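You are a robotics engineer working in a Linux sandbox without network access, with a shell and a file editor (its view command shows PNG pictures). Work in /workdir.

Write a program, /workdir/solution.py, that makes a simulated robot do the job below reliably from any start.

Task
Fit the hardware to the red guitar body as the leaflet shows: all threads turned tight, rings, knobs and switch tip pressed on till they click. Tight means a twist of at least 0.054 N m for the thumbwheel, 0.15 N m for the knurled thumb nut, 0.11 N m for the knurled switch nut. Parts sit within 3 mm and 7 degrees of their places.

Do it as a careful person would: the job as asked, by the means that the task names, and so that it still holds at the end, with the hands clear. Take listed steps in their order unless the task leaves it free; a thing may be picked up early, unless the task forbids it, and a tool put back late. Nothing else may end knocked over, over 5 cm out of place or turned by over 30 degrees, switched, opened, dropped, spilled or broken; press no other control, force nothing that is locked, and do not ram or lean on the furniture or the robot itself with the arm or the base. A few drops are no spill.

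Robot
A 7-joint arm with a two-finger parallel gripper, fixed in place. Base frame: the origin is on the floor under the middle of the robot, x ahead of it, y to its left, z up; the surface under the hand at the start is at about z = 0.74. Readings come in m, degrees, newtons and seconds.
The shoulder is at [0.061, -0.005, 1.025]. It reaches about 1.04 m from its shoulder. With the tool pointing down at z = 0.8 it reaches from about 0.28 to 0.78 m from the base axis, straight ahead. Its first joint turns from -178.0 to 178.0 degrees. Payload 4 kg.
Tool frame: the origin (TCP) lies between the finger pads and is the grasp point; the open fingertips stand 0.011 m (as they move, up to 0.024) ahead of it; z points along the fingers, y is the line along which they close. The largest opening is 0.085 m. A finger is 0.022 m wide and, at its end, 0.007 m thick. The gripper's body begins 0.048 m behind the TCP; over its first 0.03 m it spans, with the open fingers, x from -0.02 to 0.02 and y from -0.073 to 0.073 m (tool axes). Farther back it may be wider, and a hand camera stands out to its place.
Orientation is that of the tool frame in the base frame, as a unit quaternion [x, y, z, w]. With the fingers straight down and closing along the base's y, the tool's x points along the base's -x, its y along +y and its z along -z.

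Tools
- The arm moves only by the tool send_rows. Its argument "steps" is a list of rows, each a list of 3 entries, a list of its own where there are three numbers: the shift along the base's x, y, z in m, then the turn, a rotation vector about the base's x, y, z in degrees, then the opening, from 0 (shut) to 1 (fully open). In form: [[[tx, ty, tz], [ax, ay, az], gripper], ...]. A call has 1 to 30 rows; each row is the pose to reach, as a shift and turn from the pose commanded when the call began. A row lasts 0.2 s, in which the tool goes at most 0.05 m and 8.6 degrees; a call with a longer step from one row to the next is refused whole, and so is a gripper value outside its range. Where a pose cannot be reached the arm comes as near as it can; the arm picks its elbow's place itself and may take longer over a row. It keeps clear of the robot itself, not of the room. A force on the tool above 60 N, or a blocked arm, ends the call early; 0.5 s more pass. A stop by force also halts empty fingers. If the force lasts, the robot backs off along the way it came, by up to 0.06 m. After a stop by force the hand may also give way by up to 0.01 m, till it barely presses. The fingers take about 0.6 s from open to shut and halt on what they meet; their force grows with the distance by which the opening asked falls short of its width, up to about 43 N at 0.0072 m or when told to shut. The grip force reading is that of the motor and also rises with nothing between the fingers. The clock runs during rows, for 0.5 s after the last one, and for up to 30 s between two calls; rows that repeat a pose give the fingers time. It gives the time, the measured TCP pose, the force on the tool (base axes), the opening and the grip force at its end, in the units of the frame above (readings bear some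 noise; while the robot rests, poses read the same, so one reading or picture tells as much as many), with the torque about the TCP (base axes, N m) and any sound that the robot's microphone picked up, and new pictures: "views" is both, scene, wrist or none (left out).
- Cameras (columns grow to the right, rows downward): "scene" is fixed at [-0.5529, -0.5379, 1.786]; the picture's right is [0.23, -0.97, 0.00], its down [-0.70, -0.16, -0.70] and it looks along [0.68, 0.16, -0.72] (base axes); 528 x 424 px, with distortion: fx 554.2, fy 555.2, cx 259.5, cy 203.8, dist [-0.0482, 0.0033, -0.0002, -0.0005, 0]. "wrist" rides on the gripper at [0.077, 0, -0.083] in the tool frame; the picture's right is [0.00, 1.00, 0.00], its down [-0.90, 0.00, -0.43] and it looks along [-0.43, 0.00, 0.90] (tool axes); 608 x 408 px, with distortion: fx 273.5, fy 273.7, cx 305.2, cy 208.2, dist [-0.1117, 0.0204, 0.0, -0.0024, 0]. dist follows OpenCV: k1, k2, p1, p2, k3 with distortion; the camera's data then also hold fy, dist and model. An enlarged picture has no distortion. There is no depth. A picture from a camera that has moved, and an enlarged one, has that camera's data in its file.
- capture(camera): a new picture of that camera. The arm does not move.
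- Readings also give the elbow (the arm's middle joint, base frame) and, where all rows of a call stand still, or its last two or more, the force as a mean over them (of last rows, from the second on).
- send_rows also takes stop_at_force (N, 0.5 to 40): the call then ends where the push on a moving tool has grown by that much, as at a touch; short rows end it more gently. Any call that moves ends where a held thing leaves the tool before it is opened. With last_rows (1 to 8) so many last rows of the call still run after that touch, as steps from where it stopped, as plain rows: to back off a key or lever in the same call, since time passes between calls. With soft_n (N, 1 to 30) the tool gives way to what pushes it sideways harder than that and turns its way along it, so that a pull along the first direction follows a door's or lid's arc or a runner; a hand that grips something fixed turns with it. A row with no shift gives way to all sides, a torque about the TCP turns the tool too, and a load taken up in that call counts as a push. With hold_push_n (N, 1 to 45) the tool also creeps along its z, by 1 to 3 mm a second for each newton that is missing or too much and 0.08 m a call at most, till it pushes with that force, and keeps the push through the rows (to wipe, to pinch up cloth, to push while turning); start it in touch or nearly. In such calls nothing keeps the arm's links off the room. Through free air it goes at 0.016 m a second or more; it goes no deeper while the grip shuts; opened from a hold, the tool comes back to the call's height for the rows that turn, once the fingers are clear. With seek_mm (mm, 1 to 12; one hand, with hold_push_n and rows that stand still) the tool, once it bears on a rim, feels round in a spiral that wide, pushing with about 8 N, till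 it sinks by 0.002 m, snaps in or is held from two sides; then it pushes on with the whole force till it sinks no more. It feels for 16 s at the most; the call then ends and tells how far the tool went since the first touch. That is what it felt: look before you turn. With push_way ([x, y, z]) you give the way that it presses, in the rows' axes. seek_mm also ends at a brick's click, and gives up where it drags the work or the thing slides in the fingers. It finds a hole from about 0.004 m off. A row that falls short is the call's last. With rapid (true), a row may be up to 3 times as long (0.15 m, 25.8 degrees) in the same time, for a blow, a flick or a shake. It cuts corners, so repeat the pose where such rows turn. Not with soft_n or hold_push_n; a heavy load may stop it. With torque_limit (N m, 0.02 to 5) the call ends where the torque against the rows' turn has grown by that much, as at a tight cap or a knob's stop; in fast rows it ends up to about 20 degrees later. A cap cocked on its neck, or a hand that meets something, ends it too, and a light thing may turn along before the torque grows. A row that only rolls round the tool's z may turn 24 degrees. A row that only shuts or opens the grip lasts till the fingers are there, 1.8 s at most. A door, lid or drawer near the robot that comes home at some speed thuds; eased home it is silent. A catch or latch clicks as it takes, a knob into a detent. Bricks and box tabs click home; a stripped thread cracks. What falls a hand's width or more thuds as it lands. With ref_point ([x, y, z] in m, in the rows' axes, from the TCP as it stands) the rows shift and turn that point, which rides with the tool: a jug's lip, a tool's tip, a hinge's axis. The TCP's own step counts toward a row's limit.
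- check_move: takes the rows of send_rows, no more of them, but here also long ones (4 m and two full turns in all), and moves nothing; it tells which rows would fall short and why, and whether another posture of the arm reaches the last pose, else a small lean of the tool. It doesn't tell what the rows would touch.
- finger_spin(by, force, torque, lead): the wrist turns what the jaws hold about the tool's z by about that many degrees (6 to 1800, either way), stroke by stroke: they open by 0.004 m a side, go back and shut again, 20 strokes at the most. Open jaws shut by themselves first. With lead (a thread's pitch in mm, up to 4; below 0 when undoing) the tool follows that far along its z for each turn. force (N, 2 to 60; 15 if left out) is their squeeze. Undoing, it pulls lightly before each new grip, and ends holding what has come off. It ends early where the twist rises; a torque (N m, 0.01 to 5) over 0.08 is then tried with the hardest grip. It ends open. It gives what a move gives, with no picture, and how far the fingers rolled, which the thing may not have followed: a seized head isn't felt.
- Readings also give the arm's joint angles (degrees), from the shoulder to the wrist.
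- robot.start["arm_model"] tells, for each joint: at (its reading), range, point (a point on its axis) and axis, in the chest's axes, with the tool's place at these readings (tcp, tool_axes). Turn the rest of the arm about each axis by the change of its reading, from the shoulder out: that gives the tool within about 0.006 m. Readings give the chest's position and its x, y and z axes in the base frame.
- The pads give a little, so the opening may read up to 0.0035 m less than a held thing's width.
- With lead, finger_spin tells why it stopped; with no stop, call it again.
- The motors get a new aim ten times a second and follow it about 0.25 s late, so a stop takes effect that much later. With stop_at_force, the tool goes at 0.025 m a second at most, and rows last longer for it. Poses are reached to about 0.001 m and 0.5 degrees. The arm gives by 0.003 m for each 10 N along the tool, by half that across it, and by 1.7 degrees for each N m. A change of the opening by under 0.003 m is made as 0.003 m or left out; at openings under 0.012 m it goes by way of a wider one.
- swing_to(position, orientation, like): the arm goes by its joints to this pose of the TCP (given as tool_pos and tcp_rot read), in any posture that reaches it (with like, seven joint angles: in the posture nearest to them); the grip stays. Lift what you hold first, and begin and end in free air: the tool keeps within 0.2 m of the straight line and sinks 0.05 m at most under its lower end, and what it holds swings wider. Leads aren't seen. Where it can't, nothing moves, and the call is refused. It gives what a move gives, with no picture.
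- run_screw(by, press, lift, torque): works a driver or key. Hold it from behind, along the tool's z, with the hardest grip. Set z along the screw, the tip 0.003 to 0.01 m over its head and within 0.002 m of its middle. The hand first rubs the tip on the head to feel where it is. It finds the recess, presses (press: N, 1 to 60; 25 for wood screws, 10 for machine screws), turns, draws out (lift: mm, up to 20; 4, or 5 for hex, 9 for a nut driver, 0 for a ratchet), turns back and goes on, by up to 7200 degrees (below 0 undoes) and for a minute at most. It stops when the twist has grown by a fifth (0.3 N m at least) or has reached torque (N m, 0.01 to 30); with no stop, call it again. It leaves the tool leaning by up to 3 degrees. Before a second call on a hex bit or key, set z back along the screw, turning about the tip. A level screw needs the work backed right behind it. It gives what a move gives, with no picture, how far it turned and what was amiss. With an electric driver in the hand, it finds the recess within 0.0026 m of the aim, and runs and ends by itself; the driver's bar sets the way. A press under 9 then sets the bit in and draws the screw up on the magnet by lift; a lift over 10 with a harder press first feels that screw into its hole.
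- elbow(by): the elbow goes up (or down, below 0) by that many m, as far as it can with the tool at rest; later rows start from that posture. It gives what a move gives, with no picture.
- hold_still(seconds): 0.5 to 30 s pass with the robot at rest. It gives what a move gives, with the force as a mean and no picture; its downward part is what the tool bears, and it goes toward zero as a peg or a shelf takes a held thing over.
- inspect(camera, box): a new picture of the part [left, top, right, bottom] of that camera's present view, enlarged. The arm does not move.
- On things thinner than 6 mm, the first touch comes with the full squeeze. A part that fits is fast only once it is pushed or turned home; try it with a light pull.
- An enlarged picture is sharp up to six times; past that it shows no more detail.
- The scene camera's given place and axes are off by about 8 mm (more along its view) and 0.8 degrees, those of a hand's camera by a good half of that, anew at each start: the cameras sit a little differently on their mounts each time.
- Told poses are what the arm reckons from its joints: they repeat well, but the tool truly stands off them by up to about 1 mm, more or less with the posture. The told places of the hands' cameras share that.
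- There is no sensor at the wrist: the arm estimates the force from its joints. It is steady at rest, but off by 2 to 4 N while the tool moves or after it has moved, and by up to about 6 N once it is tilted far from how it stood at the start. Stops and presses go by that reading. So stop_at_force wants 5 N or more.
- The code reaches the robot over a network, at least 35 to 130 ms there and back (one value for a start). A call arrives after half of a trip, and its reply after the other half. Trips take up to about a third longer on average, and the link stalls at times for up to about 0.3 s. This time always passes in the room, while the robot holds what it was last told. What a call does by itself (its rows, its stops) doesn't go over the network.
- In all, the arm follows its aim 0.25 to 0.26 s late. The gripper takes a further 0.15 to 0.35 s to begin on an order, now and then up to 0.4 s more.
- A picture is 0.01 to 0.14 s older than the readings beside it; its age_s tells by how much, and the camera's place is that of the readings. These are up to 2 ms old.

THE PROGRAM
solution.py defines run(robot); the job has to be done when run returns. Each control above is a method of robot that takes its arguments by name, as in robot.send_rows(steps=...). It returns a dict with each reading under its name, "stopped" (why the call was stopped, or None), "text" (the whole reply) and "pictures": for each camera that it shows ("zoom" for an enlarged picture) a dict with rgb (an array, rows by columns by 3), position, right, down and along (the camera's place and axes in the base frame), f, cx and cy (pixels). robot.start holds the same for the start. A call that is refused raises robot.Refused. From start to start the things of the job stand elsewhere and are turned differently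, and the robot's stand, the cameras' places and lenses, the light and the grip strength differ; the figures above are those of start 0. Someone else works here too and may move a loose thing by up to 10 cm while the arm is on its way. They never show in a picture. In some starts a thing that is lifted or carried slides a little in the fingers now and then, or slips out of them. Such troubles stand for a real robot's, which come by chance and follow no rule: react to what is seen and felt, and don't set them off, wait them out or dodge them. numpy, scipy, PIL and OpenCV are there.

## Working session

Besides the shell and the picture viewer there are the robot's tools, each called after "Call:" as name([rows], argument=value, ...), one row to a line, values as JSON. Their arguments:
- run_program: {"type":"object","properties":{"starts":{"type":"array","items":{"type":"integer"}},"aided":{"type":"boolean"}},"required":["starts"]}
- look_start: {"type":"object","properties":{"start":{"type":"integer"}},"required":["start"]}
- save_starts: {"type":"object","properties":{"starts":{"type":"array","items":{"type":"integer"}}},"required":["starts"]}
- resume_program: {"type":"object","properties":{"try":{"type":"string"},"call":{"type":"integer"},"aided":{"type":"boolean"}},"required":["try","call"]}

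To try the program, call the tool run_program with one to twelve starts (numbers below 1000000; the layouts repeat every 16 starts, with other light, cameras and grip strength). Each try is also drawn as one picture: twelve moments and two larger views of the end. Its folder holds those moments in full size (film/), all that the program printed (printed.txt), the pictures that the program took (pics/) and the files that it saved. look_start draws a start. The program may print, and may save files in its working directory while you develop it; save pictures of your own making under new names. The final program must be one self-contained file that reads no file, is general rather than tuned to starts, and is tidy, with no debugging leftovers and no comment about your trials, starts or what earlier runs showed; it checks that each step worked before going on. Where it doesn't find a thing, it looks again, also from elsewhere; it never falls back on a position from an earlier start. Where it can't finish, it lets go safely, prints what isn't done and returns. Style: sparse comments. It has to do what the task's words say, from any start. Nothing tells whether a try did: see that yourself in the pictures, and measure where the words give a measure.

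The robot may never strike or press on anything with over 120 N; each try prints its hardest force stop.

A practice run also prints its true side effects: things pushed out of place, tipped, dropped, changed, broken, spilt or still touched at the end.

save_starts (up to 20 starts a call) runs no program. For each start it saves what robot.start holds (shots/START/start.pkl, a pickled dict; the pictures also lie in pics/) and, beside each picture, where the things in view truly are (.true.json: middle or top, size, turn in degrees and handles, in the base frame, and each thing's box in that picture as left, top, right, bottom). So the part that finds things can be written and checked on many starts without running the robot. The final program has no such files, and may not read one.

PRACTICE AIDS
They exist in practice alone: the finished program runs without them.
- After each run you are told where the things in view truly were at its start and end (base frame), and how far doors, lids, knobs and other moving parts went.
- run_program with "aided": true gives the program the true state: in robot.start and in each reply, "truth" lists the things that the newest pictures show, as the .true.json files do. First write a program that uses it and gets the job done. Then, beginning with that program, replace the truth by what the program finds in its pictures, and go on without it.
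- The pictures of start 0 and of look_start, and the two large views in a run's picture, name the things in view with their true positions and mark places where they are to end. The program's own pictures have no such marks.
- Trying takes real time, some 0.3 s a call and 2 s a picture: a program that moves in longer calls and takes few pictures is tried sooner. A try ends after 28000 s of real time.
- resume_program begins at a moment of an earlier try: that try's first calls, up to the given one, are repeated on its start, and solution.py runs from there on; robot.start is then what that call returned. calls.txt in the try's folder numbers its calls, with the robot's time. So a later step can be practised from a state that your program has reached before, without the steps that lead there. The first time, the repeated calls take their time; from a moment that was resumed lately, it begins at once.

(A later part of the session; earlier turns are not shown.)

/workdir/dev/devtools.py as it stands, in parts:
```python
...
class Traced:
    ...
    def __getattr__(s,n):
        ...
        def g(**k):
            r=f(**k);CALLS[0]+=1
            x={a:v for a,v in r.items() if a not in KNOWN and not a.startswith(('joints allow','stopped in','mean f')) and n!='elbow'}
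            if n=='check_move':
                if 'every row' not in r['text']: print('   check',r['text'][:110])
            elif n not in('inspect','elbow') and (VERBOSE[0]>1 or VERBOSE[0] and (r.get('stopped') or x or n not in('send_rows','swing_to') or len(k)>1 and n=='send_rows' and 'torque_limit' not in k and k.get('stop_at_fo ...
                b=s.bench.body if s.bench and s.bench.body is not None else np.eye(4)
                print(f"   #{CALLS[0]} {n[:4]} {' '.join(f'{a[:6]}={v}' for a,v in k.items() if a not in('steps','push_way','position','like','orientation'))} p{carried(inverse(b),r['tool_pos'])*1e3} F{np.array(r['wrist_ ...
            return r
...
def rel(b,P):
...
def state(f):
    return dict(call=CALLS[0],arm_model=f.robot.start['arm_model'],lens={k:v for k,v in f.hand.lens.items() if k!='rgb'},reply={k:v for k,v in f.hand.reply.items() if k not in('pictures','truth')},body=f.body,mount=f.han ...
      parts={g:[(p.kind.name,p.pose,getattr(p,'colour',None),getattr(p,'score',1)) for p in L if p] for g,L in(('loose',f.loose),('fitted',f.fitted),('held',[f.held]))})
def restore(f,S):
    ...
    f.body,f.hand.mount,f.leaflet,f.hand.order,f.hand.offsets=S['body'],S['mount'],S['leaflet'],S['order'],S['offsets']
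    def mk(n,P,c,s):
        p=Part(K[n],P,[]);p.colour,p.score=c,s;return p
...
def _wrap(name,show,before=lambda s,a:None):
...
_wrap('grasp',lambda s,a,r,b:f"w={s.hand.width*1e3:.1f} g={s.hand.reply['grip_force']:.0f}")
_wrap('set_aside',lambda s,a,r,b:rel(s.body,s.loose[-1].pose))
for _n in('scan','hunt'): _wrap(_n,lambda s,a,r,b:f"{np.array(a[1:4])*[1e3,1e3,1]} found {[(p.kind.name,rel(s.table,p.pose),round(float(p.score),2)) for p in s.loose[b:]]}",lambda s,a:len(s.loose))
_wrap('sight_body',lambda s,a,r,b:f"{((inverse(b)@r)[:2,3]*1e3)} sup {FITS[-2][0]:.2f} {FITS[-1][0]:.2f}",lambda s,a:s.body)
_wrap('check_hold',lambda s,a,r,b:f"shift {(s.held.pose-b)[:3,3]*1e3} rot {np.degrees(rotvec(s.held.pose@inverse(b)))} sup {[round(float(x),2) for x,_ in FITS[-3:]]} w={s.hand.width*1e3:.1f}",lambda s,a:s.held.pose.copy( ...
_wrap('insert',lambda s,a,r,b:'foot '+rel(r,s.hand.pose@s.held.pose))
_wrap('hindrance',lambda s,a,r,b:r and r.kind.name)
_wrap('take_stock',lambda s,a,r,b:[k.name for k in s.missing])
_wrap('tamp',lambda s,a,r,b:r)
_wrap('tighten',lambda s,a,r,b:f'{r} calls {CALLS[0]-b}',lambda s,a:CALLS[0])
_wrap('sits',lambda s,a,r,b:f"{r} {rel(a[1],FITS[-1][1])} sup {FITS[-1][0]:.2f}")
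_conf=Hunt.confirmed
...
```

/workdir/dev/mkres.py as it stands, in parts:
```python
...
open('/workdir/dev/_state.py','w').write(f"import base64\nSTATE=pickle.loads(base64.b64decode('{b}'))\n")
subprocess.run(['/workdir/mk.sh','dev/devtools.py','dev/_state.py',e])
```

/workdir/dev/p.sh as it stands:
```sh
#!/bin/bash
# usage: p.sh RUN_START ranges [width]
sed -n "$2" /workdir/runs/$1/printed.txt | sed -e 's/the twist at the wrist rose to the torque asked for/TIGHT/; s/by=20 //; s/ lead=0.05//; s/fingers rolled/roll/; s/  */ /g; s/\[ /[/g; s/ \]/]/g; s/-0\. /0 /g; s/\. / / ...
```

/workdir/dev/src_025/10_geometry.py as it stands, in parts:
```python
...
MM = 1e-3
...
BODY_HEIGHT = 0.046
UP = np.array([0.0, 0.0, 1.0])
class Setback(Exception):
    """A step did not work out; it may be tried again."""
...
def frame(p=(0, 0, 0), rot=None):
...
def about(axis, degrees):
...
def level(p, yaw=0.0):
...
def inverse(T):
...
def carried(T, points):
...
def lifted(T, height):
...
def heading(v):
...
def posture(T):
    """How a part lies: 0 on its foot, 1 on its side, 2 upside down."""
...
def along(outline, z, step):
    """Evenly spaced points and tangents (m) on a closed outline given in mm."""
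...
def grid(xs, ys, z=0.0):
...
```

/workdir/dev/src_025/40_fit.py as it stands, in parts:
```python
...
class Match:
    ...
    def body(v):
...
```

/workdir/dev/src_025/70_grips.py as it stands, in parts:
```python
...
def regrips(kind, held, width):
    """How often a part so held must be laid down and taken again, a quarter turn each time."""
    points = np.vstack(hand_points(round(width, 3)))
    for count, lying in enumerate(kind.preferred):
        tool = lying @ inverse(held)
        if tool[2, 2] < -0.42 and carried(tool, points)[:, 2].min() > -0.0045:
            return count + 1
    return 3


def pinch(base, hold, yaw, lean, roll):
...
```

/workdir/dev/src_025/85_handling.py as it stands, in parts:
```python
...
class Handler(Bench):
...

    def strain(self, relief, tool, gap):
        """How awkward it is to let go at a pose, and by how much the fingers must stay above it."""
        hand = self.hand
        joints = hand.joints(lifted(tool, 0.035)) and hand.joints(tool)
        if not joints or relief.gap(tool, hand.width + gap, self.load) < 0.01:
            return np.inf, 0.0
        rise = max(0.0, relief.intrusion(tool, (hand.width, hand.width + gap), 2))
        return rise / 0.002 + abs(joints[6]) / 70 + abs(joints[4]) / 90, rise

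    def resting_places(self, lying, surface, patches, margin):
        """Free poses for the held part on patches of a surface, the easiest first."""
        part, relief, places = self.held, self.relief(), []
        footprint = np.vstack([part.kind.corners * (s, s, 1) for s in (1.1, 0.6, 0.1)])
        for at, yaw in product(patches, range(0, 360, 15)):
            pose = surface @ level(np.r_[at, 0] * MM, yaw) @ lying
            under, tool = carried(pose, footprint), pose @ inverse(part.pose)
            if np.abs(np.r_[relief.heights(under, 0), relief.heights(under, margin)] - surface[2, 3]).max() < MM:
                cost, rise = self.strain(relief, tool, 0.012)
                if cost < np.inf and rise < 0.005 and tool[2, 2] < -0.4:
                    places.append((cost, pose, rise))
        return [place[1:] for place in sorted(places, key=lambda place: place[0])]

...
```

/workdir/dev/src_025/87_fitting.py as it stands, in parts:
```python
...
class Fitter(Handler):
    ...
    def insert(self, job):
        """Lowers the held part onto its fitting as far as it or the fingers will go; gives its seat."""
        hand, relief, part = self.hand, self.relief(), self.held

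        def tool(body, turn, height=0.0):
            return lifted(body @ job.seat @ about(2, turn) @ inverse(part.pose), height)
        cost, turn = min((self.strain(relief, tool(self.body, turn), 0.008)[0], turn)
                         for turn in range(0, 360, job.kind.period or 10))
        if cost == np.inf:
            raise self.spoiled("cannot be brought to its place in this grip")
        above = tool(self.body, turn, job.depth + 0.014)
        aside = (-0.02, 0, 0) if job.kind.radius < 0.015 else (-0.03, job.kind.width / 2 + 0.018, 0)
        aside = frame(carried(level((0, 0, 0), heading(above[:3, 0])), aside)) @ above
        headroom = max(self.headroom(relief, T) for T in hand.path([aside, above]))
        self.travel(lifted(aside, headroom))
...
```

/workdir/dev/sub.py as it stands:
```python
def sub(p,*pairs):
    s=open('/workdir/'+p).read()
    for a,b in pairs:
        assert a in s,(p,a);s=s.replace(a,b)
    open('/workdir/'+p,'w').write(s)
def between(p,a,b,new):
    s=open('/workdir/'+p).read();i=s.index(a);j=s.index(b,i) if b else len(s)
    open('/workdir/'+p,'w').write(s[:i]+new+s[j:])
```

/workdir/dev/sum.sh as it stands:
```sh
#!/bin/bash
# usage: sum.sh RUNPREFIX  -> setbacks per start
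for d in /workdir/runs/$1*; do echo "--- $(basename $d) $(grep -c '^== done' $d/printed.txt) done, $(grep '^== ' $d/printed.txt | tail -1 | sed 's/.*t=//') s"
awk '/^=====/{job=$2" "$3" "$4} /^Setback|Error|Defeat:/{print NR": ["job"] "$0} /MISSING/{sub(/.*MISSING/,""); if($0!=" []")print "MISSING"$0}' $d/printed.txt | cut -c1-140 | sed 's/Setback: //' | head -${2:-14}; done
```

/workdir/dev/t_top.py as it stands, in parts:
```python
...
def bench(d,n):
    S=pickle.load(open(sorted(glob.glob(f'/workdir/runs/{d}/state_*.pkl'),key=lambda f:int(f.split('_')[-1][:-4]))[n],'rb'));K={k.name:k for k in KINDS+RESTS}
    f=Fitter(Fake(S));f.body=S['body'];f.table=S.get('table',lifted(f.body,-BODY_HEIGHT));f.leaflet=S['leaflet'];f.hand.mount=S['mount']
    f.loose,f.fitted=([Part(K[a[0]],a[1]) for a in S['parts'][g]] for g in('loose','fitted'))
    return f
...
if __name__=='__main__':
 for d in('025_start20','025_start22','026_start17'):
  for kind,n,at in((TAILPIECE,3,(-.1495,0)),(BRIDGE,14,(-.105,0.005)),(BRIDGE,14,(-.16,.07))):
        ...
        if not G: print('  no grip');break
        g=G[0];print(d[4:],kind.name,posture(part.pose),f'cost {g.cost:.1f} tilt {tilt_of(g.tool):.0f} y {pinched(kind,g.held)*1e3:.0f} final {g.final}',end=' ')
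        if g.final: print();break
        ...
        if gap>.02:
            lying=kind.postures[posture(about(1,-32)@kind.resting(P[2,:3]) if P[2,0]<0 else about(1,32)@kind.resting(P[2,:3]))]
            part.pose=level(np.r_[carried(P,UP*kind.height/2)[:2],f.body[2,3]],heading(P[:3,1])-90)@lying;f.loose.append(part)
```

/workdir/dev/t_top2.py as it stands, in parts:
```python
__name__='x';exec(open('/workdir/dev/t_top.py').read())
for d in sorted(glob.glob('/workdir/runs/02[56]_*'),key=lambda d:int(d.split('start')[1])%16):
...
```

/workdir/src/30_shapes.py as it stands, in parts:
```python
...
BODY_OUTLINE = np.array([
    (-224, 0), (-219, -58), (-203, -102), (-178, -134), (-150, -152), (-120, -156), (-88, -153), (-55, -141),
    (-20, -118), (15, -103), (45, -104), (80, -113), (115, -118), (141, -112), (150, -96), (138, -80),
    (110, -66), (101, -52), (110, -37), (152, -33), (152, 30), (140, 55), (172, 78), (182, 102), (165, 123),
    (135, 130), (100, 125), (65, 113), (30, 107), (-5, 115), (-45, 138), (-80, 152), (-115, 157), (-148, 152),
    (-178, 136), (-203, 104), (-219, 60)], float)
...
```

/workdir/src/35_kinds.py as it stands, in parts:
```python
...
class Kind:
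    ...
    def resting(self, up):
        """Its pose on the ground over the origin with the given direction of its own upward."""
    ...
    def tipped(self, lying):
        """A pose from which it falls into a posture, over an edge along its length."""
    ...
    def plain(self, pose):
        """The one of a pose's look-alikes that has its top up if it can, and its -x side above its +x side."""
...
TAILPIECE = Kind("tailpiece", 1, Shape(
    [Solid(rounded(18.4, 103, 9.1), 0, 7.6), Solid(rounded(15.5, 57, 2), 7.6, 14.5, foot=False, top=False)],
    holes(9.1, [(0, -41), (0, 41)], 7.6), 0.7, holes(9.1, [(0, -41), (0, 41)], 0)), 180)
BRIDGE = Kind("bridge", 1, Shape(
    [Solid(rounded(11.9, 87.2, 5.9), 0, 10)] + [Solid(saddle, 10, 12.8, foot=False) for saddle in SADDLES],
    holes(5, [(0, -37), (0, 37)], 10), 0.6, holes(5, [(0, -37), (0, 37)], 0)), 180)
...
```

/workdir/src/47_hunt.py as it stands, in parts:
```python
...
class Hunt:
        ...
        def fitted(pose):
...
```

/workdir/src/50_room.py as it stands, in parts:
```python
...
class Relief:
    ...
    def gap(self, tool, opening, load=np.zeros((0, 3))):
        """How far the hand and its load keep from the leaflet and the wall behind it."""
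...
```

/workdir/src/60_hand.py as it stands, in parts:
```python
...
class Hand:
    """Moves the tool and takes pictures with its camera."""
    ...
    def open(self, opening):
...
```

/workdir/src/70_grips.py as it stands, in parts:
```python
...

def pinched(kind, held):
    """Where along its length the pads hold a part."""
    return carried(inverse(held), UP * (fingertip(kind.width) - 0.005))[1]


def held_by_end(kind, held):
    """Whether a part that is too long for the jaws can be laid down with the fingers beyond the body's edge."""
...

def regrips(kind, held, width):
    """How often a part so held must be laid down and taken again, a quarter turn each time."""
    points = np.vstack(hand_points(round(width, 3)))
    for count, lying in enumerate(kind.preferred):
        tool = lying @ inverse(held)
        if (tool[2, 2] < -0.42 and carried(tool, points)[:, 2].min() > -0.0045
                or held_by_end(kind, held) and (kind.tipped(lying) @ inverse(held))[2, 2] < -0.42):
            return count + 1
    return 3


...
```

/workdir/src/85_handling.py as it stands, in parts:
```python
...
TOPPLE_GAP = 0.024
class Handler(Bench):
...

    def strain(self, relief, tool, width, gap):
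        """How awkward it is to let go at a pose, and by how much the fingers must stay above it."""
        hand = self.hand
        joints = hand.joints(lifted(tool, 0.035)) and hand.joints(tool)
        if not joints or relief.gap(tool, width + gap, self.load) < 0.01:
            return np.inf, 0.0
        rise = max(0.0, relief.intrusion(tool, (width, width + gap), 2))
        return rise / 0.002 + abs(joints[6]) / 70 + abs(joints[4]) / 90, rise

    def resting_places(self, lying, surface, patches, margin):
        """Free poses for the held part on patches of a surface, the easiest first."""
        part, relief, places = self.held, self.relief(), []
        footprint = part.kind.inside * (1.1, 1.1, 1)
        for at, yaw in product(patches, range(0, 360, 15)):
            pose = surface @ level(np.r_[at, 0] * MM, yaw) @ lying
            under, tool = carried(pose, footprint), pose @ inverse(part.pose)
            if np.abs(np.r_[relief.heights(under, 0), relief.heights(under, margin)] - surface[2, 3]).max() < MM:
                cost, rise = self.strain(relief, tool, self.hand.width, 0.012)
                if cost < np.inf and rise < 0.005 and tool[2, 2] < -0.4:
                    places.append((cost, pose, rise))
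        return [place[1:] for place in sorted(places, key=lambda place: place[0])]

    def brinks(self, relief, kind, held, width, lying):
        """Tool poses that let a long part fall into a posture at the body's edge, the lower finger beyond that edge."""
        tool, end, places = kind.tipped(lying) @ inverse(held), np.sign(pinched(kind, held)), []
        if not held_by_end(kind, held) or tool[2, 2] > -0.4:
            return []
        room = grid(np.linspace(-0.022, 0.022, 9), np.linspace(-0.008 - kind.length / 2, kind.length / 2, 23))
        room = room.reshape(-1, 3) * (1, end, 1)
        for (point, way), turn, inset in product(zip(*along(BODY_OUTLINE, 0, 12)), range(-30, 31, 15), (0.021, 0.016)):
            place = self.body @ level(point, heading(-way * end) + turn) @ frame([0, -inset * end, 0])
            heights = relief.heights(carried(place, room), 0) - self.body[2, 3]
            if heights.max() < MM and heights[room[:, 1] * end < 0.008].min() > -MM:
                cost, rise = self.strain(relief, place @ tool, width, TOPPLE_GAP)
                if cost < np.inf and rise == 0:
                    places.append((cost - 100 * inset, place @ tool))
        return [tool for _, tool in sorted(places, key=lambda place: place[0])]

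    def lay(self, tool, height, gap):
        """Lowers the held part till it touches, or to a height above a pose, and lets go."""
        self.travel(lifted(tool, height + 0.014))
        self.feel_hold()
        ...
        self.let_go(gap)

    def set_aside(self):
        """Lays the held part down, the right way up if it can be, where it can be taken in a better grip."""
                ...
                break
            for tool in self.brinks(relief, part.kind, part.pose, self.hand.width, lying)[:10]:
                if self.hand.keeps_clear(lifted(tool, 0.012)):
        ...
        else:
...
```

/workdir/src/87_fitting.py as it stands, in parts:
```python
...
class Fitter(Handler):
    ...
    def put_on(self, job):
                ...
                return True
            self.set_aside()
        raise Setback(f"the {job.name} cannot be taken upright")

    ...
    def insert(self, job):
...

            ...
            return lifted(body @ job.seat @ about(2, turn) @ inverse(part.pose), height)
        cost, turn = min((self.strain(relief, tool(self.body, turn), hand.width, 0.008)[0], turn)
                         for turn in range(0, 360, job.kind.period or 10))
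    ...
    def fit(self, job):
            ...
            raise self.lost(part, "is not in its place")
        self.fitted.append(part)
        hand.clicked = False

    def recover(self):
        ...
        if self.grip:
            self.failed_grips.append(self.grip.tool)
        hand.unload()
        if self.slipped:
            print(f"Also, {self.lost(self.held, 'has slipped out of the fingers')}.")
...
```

```bash
cd /workdir; python3 - <<'E'
exec(open('dev/sub.py').read())
between('src/70_grips.py','def pinched(','def regrips','''def toppling(kind, held, lying):
    """The tool's pose from which a part too long for the jaws, if held by its +y end, falls into a posture."""
    for turn in (0, 180) if kind in (TAILPIECE, BRIDGE) else ():
        tool = kind.tipped(lying) @ inverse(held @ about(2, turn))
        if tool[2, 2] < -0.42 and carried(tool, 0.018 * UP)[1] > kind.length / 2 - 0.011:
            return tool


''')
sub('src/70_grips.py',('''        if (tool[2, 2] < -0.42 and carried(tool, points)[:, 2].min() > -0.0045
                or held_by_end(kind, held) and (kind.tipped(lying) @ inverse(held))[2, 2] < -0.42):
            return count + 1
''','''        if tool[2, 2] < -0.42 and carried(tool, points)[:, 2].min() > -0.0045:
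            return count + 1
        if toppling(kind, held, lying) is not None:
            return count + 1.2
'''))
between('src/85_handling.py','    def brinks(self','    def lay(self','''    def brinks(self, lying):
        """Tool poses that let the held part fall into a posture on the body, the lower finger beyond the edge."""
        kind, relief, places = self.held.kind, self.relief(), []
        tool = toppling(kind, self.held.pose, lying)
        if tool is None:
            return []
        room = grid(np.linspace(-0.022, 0.022, 9), np.linspace(-0.008 - kind.length / 2, kind.length / 2, 23))
        for (point, way), turn, inset in product(zip(*along(BODY_OUTLINE, 0, 12)), (-15, 0, 15), (0.021, 0.016)):
            place = self.body @ level(point, heading(-way) + turn) @ frame([0, -inset, 0])
            heights = relief.heights(carried(place, room), 0) - self.body[2, 3]
            if heights.max() < MM and heights[room[..., 1] < 0.008].min() > -MM:
                cost, rise = self.strain(relief, place @ tool, TOPPLE_GAP)
                if cost < np.inf and rise == 0:
                    places.append((cost - 100 * inset + abs(turn) / 30, place @ tool))
        return [tool for _, tool in sorted(places, key=lambda place: place[0])]

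''')
sub('src/85_handling.py',('self.brinks(relief, part.kind, part.pose, self.hand.width, lying)','self.brinks(lying)'),
('self.strain(relief, tool, self.hand.width, 0.012)','self.strain(relief, tool, 0.012)'),
('def strain(self, relief, tool, width, gap)','def strain(self, relief, tool, gap)'),
('relief.gap(tool, width + gap, self.load)','relief.gap(tool, hand.width + gap, self.load)'),
('(tool, (width, width + gap), 2)','(tool, (hand.width, hand.width + gap), 2)'))
sub('src/87_fitting.py',('self.strain(relief, tool(self.body, turn), hand.width, 0.008)','self.strain(relief, tool(self.body, turn), 0.008)'),
('''            self.set_aside()
        raise Setback(f"the {job.name} cannot''','''            self.failed_grips.append(self.grip.tool)
            self.set_aside()
        raise Setback(f"the {job.name} cannot'''))
sub('dev/t_top.py',("y {pinched(kind,g.held)*1e3:.0f}","y {carried(inverse(g.held),UP*.018)[1]*1e3:.0f}"),
("            lying=kind.postures[posture(about(1,-32)@kind.resting(P[2,:3]) if P[2,0]<0 else about(1,32)@kind.resting(P[2,:3]))]\n","            P=kind.plain(P);lying=kind.postures[0 if P[2,2]>0 else 1]\n"),
("for d in('025_start20','025_start22','026_start17')","for d in('025_start22','025_start26')"))
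E
timeout 500 python3 dev/t_top.py | cut -c1-190
```

```text
start22 tailpiece 1 cost 10.5 tilt 46 y -0 final False -> [-183.    5.    0.] z[0. 0. 1.] y[-0.26  0.97  0.  ] 0.01 [96. 70.  0. 46. 34. 93. 47.] 0.4s
start22 tailpiece 0 cost 0.1 tilt 0 y -0 final True 
start22 tailpiece 2 cost 21.2 tilt 0 y -0 final False -> [-183.    5.   15.] z[-0. -0. -1.] y[-0.5   0.87  0.  ] 0.01 [77. 49.  0. 76. -0. 55. -2.] 1.4s
start22 tailpiece 2 cost 17.1 tilt 0 y -43 final False -> [-186.   92.   14.] z[ 0.52  0.67 -0.53] y[ 0.79 -0.62  0.   0.024 [ 98.  70.   0.  59.  64.  71. -35.] 1.3s
start22 tailpiece 1 cost 10.3 tilt 0 y 43 final False -> [-184.   94.    5.] z[0.33 0.42 0.85] y[-0.79  0.62 -0.  ] 0.024 [ 98.  70.   0.  59.  64.  71. -35.] 0.8s
start22 tailpiece 0 cost 0.2 tilt 0 y 0 final True 
start22 bridge 1 cost 24.1 tilt 15 y -2 final False -> [-99. 105.   6.] z[-0.97 -0.26  0.  ] y[ 0.26 -0.97 -0.  ] 0.01 [67. 49.  0. 77.  2. 45. -8.] 3.8s
start22 bridge 1 cost 9.9 tilt 0 y 36 final False -> [-203.  -56.    3.] z[-0.05  0.53  0.85] y[-1.   -0.09 -0.   0.024 [112.  52.   0. 121. 115.  55.  97.] 1.0s
start22 bridge 0 cost 0.5 tilt 0 y 0 final True 
start22 bridge 2 cost 28.9 tilt 10 y 2 final False -> [-183.    5.   13.] z[-0. -0. -1.] y[-0.5   0.87 -0.  ] 0.01 [77. 43.  0. 89.  1. 38. -3.] 1.7s
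start22 bridge 2 cost 16.9 tilt 0 y -36 final False -> [-189.   96.   10.] z[ 0.52  0.67 -0.53] y[ 0.79 -0.62  0.   0.024 [ 98.  70.   0.  60.  64.  71. -36.] 1.6s
start22 bridge 1 cost 10.0 tilt 0 y 36 final False -> [-188.   97.    3.] z[0.33 0.42 0.85] y[-0.79  0.62  0.  ] 0.024 [ 98.  70.   0.  60.  64.  71. -36.] 1.0s
start22 bridge 0 cost 0.2 tilt 0 y 0 final True 
start22 bridge 1 cost 14.2 tilt 0 y -0 final False -> [-99. 105.   6.] z[-0.97 -0.26  0.  ] y[ 0.26 -0.97 -0.  ] 0.01 [66. 55.  0. 62. -0. 63. -6.] 1.1s
start22 bridge 1 cost 9.9 tilt 0 y 36 final False -> [-203.  -56.    3.] z[-0.05  0.53  0.85] y[-1.   -0.09 -0.   0.024 [112.  52.   0. 121. 115.  55.  97.] 1.0s
start22 bridge 0 cost 0.5 tilt 0 y 0 final True 
start22 bridge 2 cost 17.1 tilt 0 y 36 final False -> [-189.   96.   10.] z[ 0.52  0.67 -0.53] y[-0.79  0.62 -0.   0.024 [ 98.  70.   0.  60.  64.  71. -36.] 1.6s
start22 bridge 1 cost 10.0 tilt 0 y 36 final False -> [-188.   97.    3.] z[0.33 0.42 0.85] y[-0.79  0.62  0.  ] 0.024 [ 98.  70.   0.  60.  64.  71. -36.] 1.0s
start22 bridge 0 cost 0.2 tilt 0 y 0 final True 
start26 tailpiece 1 cost 10.4 tilt 46 y -0 final False -> [-183.    5.    0.] z[0. 0. 1.] y[ 0.5  -0.87 -0.  ] 0.01 [-52.  76.   0.  32. -34. 100. -51.] 0.3s
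start26 tailpiece 0 cost 0.2 tilt 0 y 0 final True 
start26 tailpiece 2 cost 21.1 tilt 0 y 0 final False -> [-105.  103.   15.] z[-0.  0. -1.] y[-0.  1. -0.] 0.01 [-41.  65.   0.  39.  -0.  76.  -3.] 1.3s
start26 tailpiece 2 cost 17.6 tilt 10 y -45 final False -> [-171.  116.   14.] z[ 0.75  0.4  -0.53] y[ 0.47 -0.88 -0.   0.024 [-13.  72.   0.  54.  67.  66. -35.] 1.3s
start26 tailpiece 1 cost 10.8 tilt 10 y 45 final False -> [-169.  117.    5.] z[0.47 0.25 0.85] y[-0.47  0.88 -0.  ] 0.024 [-14.  72.   0.  54.  68.  66. -35.] 0.8s
start26 tailpiece 0 cost 0.2 tilt 0 y -0 final True 
start26 bridge 1 cost 23.9 tilt 15 y -2 final False -> [-99. 103.   6.] z[-1.  0.  0.] y[ 0. -1.  0.] 0.01 [-41.  56.   0.  60.   1.  54.  -4.] 3.1s
start26 bridge 1 cost 9.9 tilt 0 y 36 final False -> [-188.   97.    3.] z[0.33 0.42 0.85] y[-0.79  0.62 -0.  ] 0.024 [-11.  64.   0.  76.  80.  55. 139.] 0.9s
start26 bridge 0 cost 0.3 tilt 0 y 0 final True 
start26 bridge 2 cost 28.7 tilt 10 y 2 final False -> [-105.  103.   13.] z[-0. -0. -1.] y[-0.  1. -0.] 0.01 [-41.  56.   0.  60.   1.  54.  -4.] 1.5s
start26 bridge 2 cost 16.9 tilt 0 y 36 final False -> [-189.   96.   10.] z[ 0.52  0.67 -0.53] y[-0.79  0.62 -0.   0.024 [-11.  64.   0.  76.  80.  55. 139.] 1.4s
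start26 bridge 1 cost 10.7 tilt 10 y 38 final False -> [-171.  122.    3.] z[0.47 0.25 0.85] y[-0.47  0.88  0.  ] 0.024 [-14.  72.   0.  54.  68.  66. -35.] 1.0s
start26 bridge 0 cost 0.2 tilt 0 y -0 final True 
start26 bridge 1 cost 14.1 tilt 0 y -0 final False -> [-99. 103.   6.] z[-1.  0.  0.] y[-0. -1.  0.] 0.01 [-41.  65.   0.  39.  -0.  75.  -3.] 1.0s
start26 bridge 1 cost 9.9 tilt 0 y 36 final False -> [-188.   97.    3.] z[0.33 0.42 0.85] y[-0.79  0.62 -0.  ] 0.024 [-11.  64.   0.  76.  80.  55. 139.] 0.9s
start26 bridge 0 cost 0.3 tilt 0 y 0 final True 
start26 bridge 2 cost 16.9 tilt 0 y 36 final False -> [-152.  132.   10.] z[ 0.75  0.4  -0.53] y[-0.47  0.88 -0.   0.024 [-16.  82.   0.  30.  60.  80. -20.] 1.5s
start26 bridge 1 cost 10.5 tilt 10 y 38 final False -> [-171.  122.    3.] z[0.47 0.25 0.85] y[-0.47  0.88  0.  ] 0.024 [-14.  72.   0.  54.  68.  66. -35.] 1.0s
start26 bridge 0 cost 0.2 tilt 0 y -0 final True 
```

```bash
cd /workdir; python3 - <<'E'
exec(open('dev/sub.py').read())
sub('src/87_fitting.py',('''        self.fitted.append(part)
        hand.clicked = False
''','''        self.fitted.append(part)
        hand.clicked, self.failed_grips = False, []
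'''))
sub('dev/devtools.py',
("body=f.body,mount","body=f.body,table=f.table,mount"),
("    def mk(n,P,c,s):","    f.table=S.get('table',lifted(f.body,-BODY_HEIGHT))\n    def mk(n,P,c,s):"),
("{rel(a[1],FITS[-1][1])}","{rel(s.placed.pose,FITS[-1][1])}"),
("_wrap('set_aside',lambda s,a,r,b:rel(s.body,s.loose[-1].pose))","_wrap('set_aside',lambda s,a,r,b:rel(s.body,s.loose[-1].pose))\n_wrap('check_body',lambda s,a,r,b:f'{rel(b,s.body)} seen {[(round(float(x),2),rel(b,P)) for x,P in FITS[-3:] if x==max(y for y,_ in FITS[-3:])][:1]}',lambda s,a:s.body)\nPATIENCE=4200\n_unflip=Hand.unflip\ndef _u(s):\n    print(' UNFLIP',s.reply['joint angles']);_unflip(s);print(' ->',s.reply['joint angles'])\nHand.unflip=_u"),
("j7={r['joint angles'][6]:.0f}","j={r['joint angles'][5]:.0f},{r['joint angles'][6]:.0f}"))
E
cat > dev/_lim.py <<'E'
LIMIT=7
E
cat dev/e10.py >> dev/_lim.py; python3 dev/mkres.py 026_start23 200 dev/_lim.py
```

```text
(no output)
```

Call:
resume_program(try="026_start23", call=200)

```text
start 23: the program ran to its end; ended at 1021 s after 199 calls; force stops 0; side effects: none; picture: runs/027_start23/film.png
truly, at the start (base frame, m): pickup pad middle [0.057, -0.561, 0.744], turned -130.0 degrees; silver pickup middle [0.05, -0.663, 0.751], turned -144.0 degrees; pickup pad middle [0.544, -0.095, 0.744], turned -110.0 degrees; black pickup middle [0.477, -0.158, 0.751], turned 66.0 degrees; guitar bridge middle [0.657, -0.344, 0.747], turned -102.0 degrees; tailpiece middle [0.714, -0.463, 0.747], turned -68.0 degrees; switch washer middle [0.104, -0.729, 0.749], turned -135.0 degrees; pickguard middle [0.215, -0.779, 0.749], turned -135.0 degrees; pickup ring middle [0.181, -0.688, 0.743], turned -138.0 degrees; pickup ring middle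 [0.513, -0.277, 0.743], turned -135.0 degrees; thumbwheel middle [0.549, -0.221, 0.744], turned -133.0 degrees; knurled thumb nut middle [0.399, -0.193, 0.745], turned -64.0 degrees; thumbwheel middle [0.572, -0.176, 0.751], turned -135.0 degrees; knurled thumb nut middle [0.481, -0.297, 0.745], turned -146.0 degrees; gold knob middle [0.34, -0.847, 0.747], turned -13.0 degrees; gold knob middle [0.765, -0.304, 0.747], turned 9.0 degrees
truly, at the end (base frame, m): pickup pad middle [0.057, -0.561, 0.744], turned -130.0 degrees; silver pickup middle [0.05, -0.663, 0.751], turned -144.0 degrees; pickup pad middle [0.544, -0.095, 0.744], turned -110.0 degrees; black pickup middle [0.477, -0.158, 0.751], turned 66.0 degrees; guitar bridge middle [0.657, -0.344, 0.747], turned -102.0 degrees; tailpiece middle [0.414, -0.397, 0.795], turned -135.0 degrees; switch washer middle [0.294, -0.647, 0.787], turned -125.0 degrees; pickguard middle [0.215, -0.779, 0.749], turned -135.0 degrees; pickup ring middle [0.181, -0.688, 0.743], turned -138.0 degrees; pickup ring middle [0.513, -0.277, 0.743], turned -135.0 degrees; thumbwheel middle [0.358, -0.402, 0.792], turned -153.0 degrees; knurled thumb nut middle [0.444, -0.426, 0.801], turned -85.0 degrees; thumbwheel middle [0.41, -0.454, 0.792], turned -165.0 degrees; knurled thumb nut middle [0.481, -0.297, 0.745], turned -146.0 degrees; gold knob middle [0.34, -0.847, 0.747], turned -13.0 degrees; black knob middle [0.01, -0.729, 0.747], turned -111.0 degrees
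                                                                                                                                                                                                                                                                                                                                                                                                                                                                                                                                                                                                                                                                                                                                                                                                                                                                                                                                                                                                                                                                                                                                                                                                                                                                                                                                                                                                                                                                                                                                                                                                                                                                                                                                                                                                                                                                                                                                                                                                                                                                                                                                                                                                                                                                                                                                                                                                                                                                                                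                                                                                          
FITTED 5
```

```bash
cd /workdir; dev/sum.sh 027; dev/p.sh 027_start23 '1,120p'
```

```text
--- 027_start23 1 done, 681 s
65: [thumb nut (-133,] TypeError: locate_body() got an unexpected keyword argument 'heights'
===== switch nut (129, 92)
 [200] hindrance None
 UNFLIP [-71.9, 49.9, -44.1, 83.7, -142.6, -61.7, 155.0]
 -> [-50.5, -6.6, -1.4, 113.0, -1.6, 38.6, 1.8]
 [206] watch [218.1 -42.2 0.2] rot[0 0 44.5] sup 0.96
 [207] approach switch nut final=True risk=0.0 cost=0.0 tilt=0 width=19 open=30 held=[0 0 24.8]
 #209 stop8 p[217.8 -42.5 -21.7] F[0.9 -1.3 1.2] w30.0 j=58,13 
 #210 stop8 p[218.2 -42.4 -20.4] F[0.3 -3.6 0.3] w30.0 j=59,13 
 [212] grasp w=18.4 g=32
 [214] check_hold shift [0 0.2 -0] rot [0 0 0.1] sup [0.94, 0.94, 0.94] w=18.4
 [215] sight_body [-0.4 -0.3] sup 0.77 0.79
 #219 stop7 p[128.4 92.3 33.5] F[0.3 -0.9 -0.4] w18.4 j=78,18 row 16: touch 
 [219] insert foot [0 0 6.1] rot[0.4 0 0.1]
 #225 stop7 p[128.3 92.2 27.7] F[-0.2 -1.7 0.5] w25.7 j=77,30 
 #245 send torque=0.33 p[128.6 92.2 26.3] F[0.7 -0.2 -0.7] w18.4 j=77,19 row 10: the torque grew by the amount asked 
 #249 fing by=14 torque=0.2 p[128.3 91.8 27.3] F[-0.5 -1.6 0.1] w28.4 j=77,24 {'roll': 14.0, 'strokes': 1}
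 #252 send torque=0.33 p[128 91.5 26.7] F[0.4 -3.8 0.4] w18.9 j=83,114 row 2: the torque grew by the amount asked 
 #256 fing by=14 torque=0.2 p[128.1 90.9 27.4] F[1 -2.2 -0.5] w28.4 j=78,11 {'roll': 14.0, 'strokes': 1}
 #263 fing by=14 torque=0.2 p[128.8 91 27.4] F[0 -1.3 0.8] w28.4 j=81,28 TIGHT {'roll': 1.0, 'strokes': 2}
 #267 fing by=14 torque=0.2 p[128.7 91.6 27.1] F[-0.3 0 0.2] w28.4 j=82,28 TIGHT {'roll': 1.0, 'strokes': 2}
 [270] tighten True calls 49
 [271] sits True [0.2 0.1 0] rot[-0.4 -0.5 0.3] sup 0.92
== done at call 271 t=681
===== thumb nut (-133, 41)
 [271] hindrance None
 [275] watch [-266.3 -154.8 0.6] rot[0 0 -70.3] sup 0.86
 [276] approach thumb nut final=True risk=0.0 cost=0.0 tilt=0 width=21 open=32 held=[0 0 26.2]
 #278 stop8 p[-265.9 -154.5 -18.9] F[0.1 -2.9 1.7] w32.4 j=26,-11 
 [280] grasp w=20.5 g=43
 [282] check_hold shift [0.4 0.2 0] rot [0 0 -0] sup [0.93, 0.94, 0.95] w=20.5
 [283] sight_body [-0.4 0.4] sup 0.90 0.90
 #287 stop7 p[-133.5 42 44.6] F[0.5 -0.3 2.2] w20.5 j=58,-2 row 9: touch 
 [287] insert foot [0.3 0.3 8.1] rot[-0.2 -0.1 0.1]
 #293 stop7 p[-133.3 41.5 41.8] F[-0.8 -0.8 0.7] w27.3 j=57,-1 
 #314 stop7 p[-134.3 44.1 35.8] F[0.8 -1.6 1.2] w27.5 j=59,-10 
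 #318 send torque=0.33 p[-134.4 44.6 36.4] F[0.5 -1.8 -0.2] w20.0 j=60,4 row 3: the torque grew by the amount asked 
 #322 fing by=14 torque=0.25 p[-133.1 44.5 36.2] F[0.7 -1.7 0.6] w29.7 j=57,-14 {'roll': 14.0, 'strokes': 1}
 #335 send torque=0.33 p[-132.7 44.3 36.3] F[-2.1 -0.7 0.8] w20.8 j=57,-21 row 9: the torque grew by the amount asked 
 #339 fing by=14 torque=0.25 p[-133.6 44.6 35.8] F[0 -0.3 0.1] w31.3 j=58,-12 {'roll': 14.0, 'strokes': 1}
 #344 send torque=0.33 p[-134.1 43.8 35.9] F[2.2 -1.2 0] w19.7 j=58,6 row 4: the torque grew by the amount asked 
 #348 fing by=14 torque=0.25 p[-133.7 44.5 36.1] F[-1.2 -2.6 -0.2] w29.7 j=57,-1 {'roll': 14.0, 'strokes': 1}
 #359 send torque=0.33 p[-134.3 44.1 35.7] F[-0.7 -1.5 -0.1] w20.8 j=57,5 row 4: the torque grew by the amount asked 
 #363 fing by=14 torque=0.25 p[-132.9 43.7 36] F[0.4 -0.1 0.5] w29.7 j=56,-16 {'roll': 14.0, 'strokes': 1}
 #366 send torque=0.33 p[-134.5 44.2 36.1] F[-1.7 -2.8 0.7] w20.5 j=57,14 row 2: the torque grew by the amount asked 
 #370 fing by=14 torque=0.25 p[-135.6 44.4 36.3] F[1.1 -2.1 0.8] w31.6 j=56,2 {'roll': 14.0, 'strokes': 1}
 #377 fing by=14 torque=0.25 p[-134 44.9 36.6] F[1.2 -2.6 -0.4] w32.1 j=57,-5 {'roll': 14.0, 'strokes': 2}
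 #384 fing by=14 torque=0.25 p[-132.5 44 36.6] F[-0.4 -1.4 -0.7] w31.6 j=57,-14 TIGHT {'roll': 1.0, 'strokes': 2}
 #388 fing by=14 torque=0.25 p[-132.6 44.8 37] F[0.6 -0.6 1.2] w31.6 j=56,-11 TIGHT {'roll': 1.0, 'strokes': 2}
 [391] tighten True calls 102
Traceback (most recent call last):
 File "solution.py", line 2186, in run
 f.persist(f.fit,job);mark(f,'done')
 ~~~~~~~~~^^^^^^^^^^^
 File "solution.py", line 2053, in persist
 return step(*arguments)
 File "solution.py", line 2019, in fit
 self.check_body()
 ~~~~~~~~~~~~~~~^^
 File "solution.py", line 2138, in h
 try: r=g(s,*a,**k)
 ~^^^^^^^^^^
 File "solution.py", line 1410, in check_body
 found = locate_body(view, self.body, heights=(0, 7))[1]
 ~~~~~~~~~~~^^^^^^^^^^^^^^^^^^^^^^^^^^^^^^^^^
TypeError: locate_body() got an unexpected keyword argument 'heights'
 
FITTED 5
```

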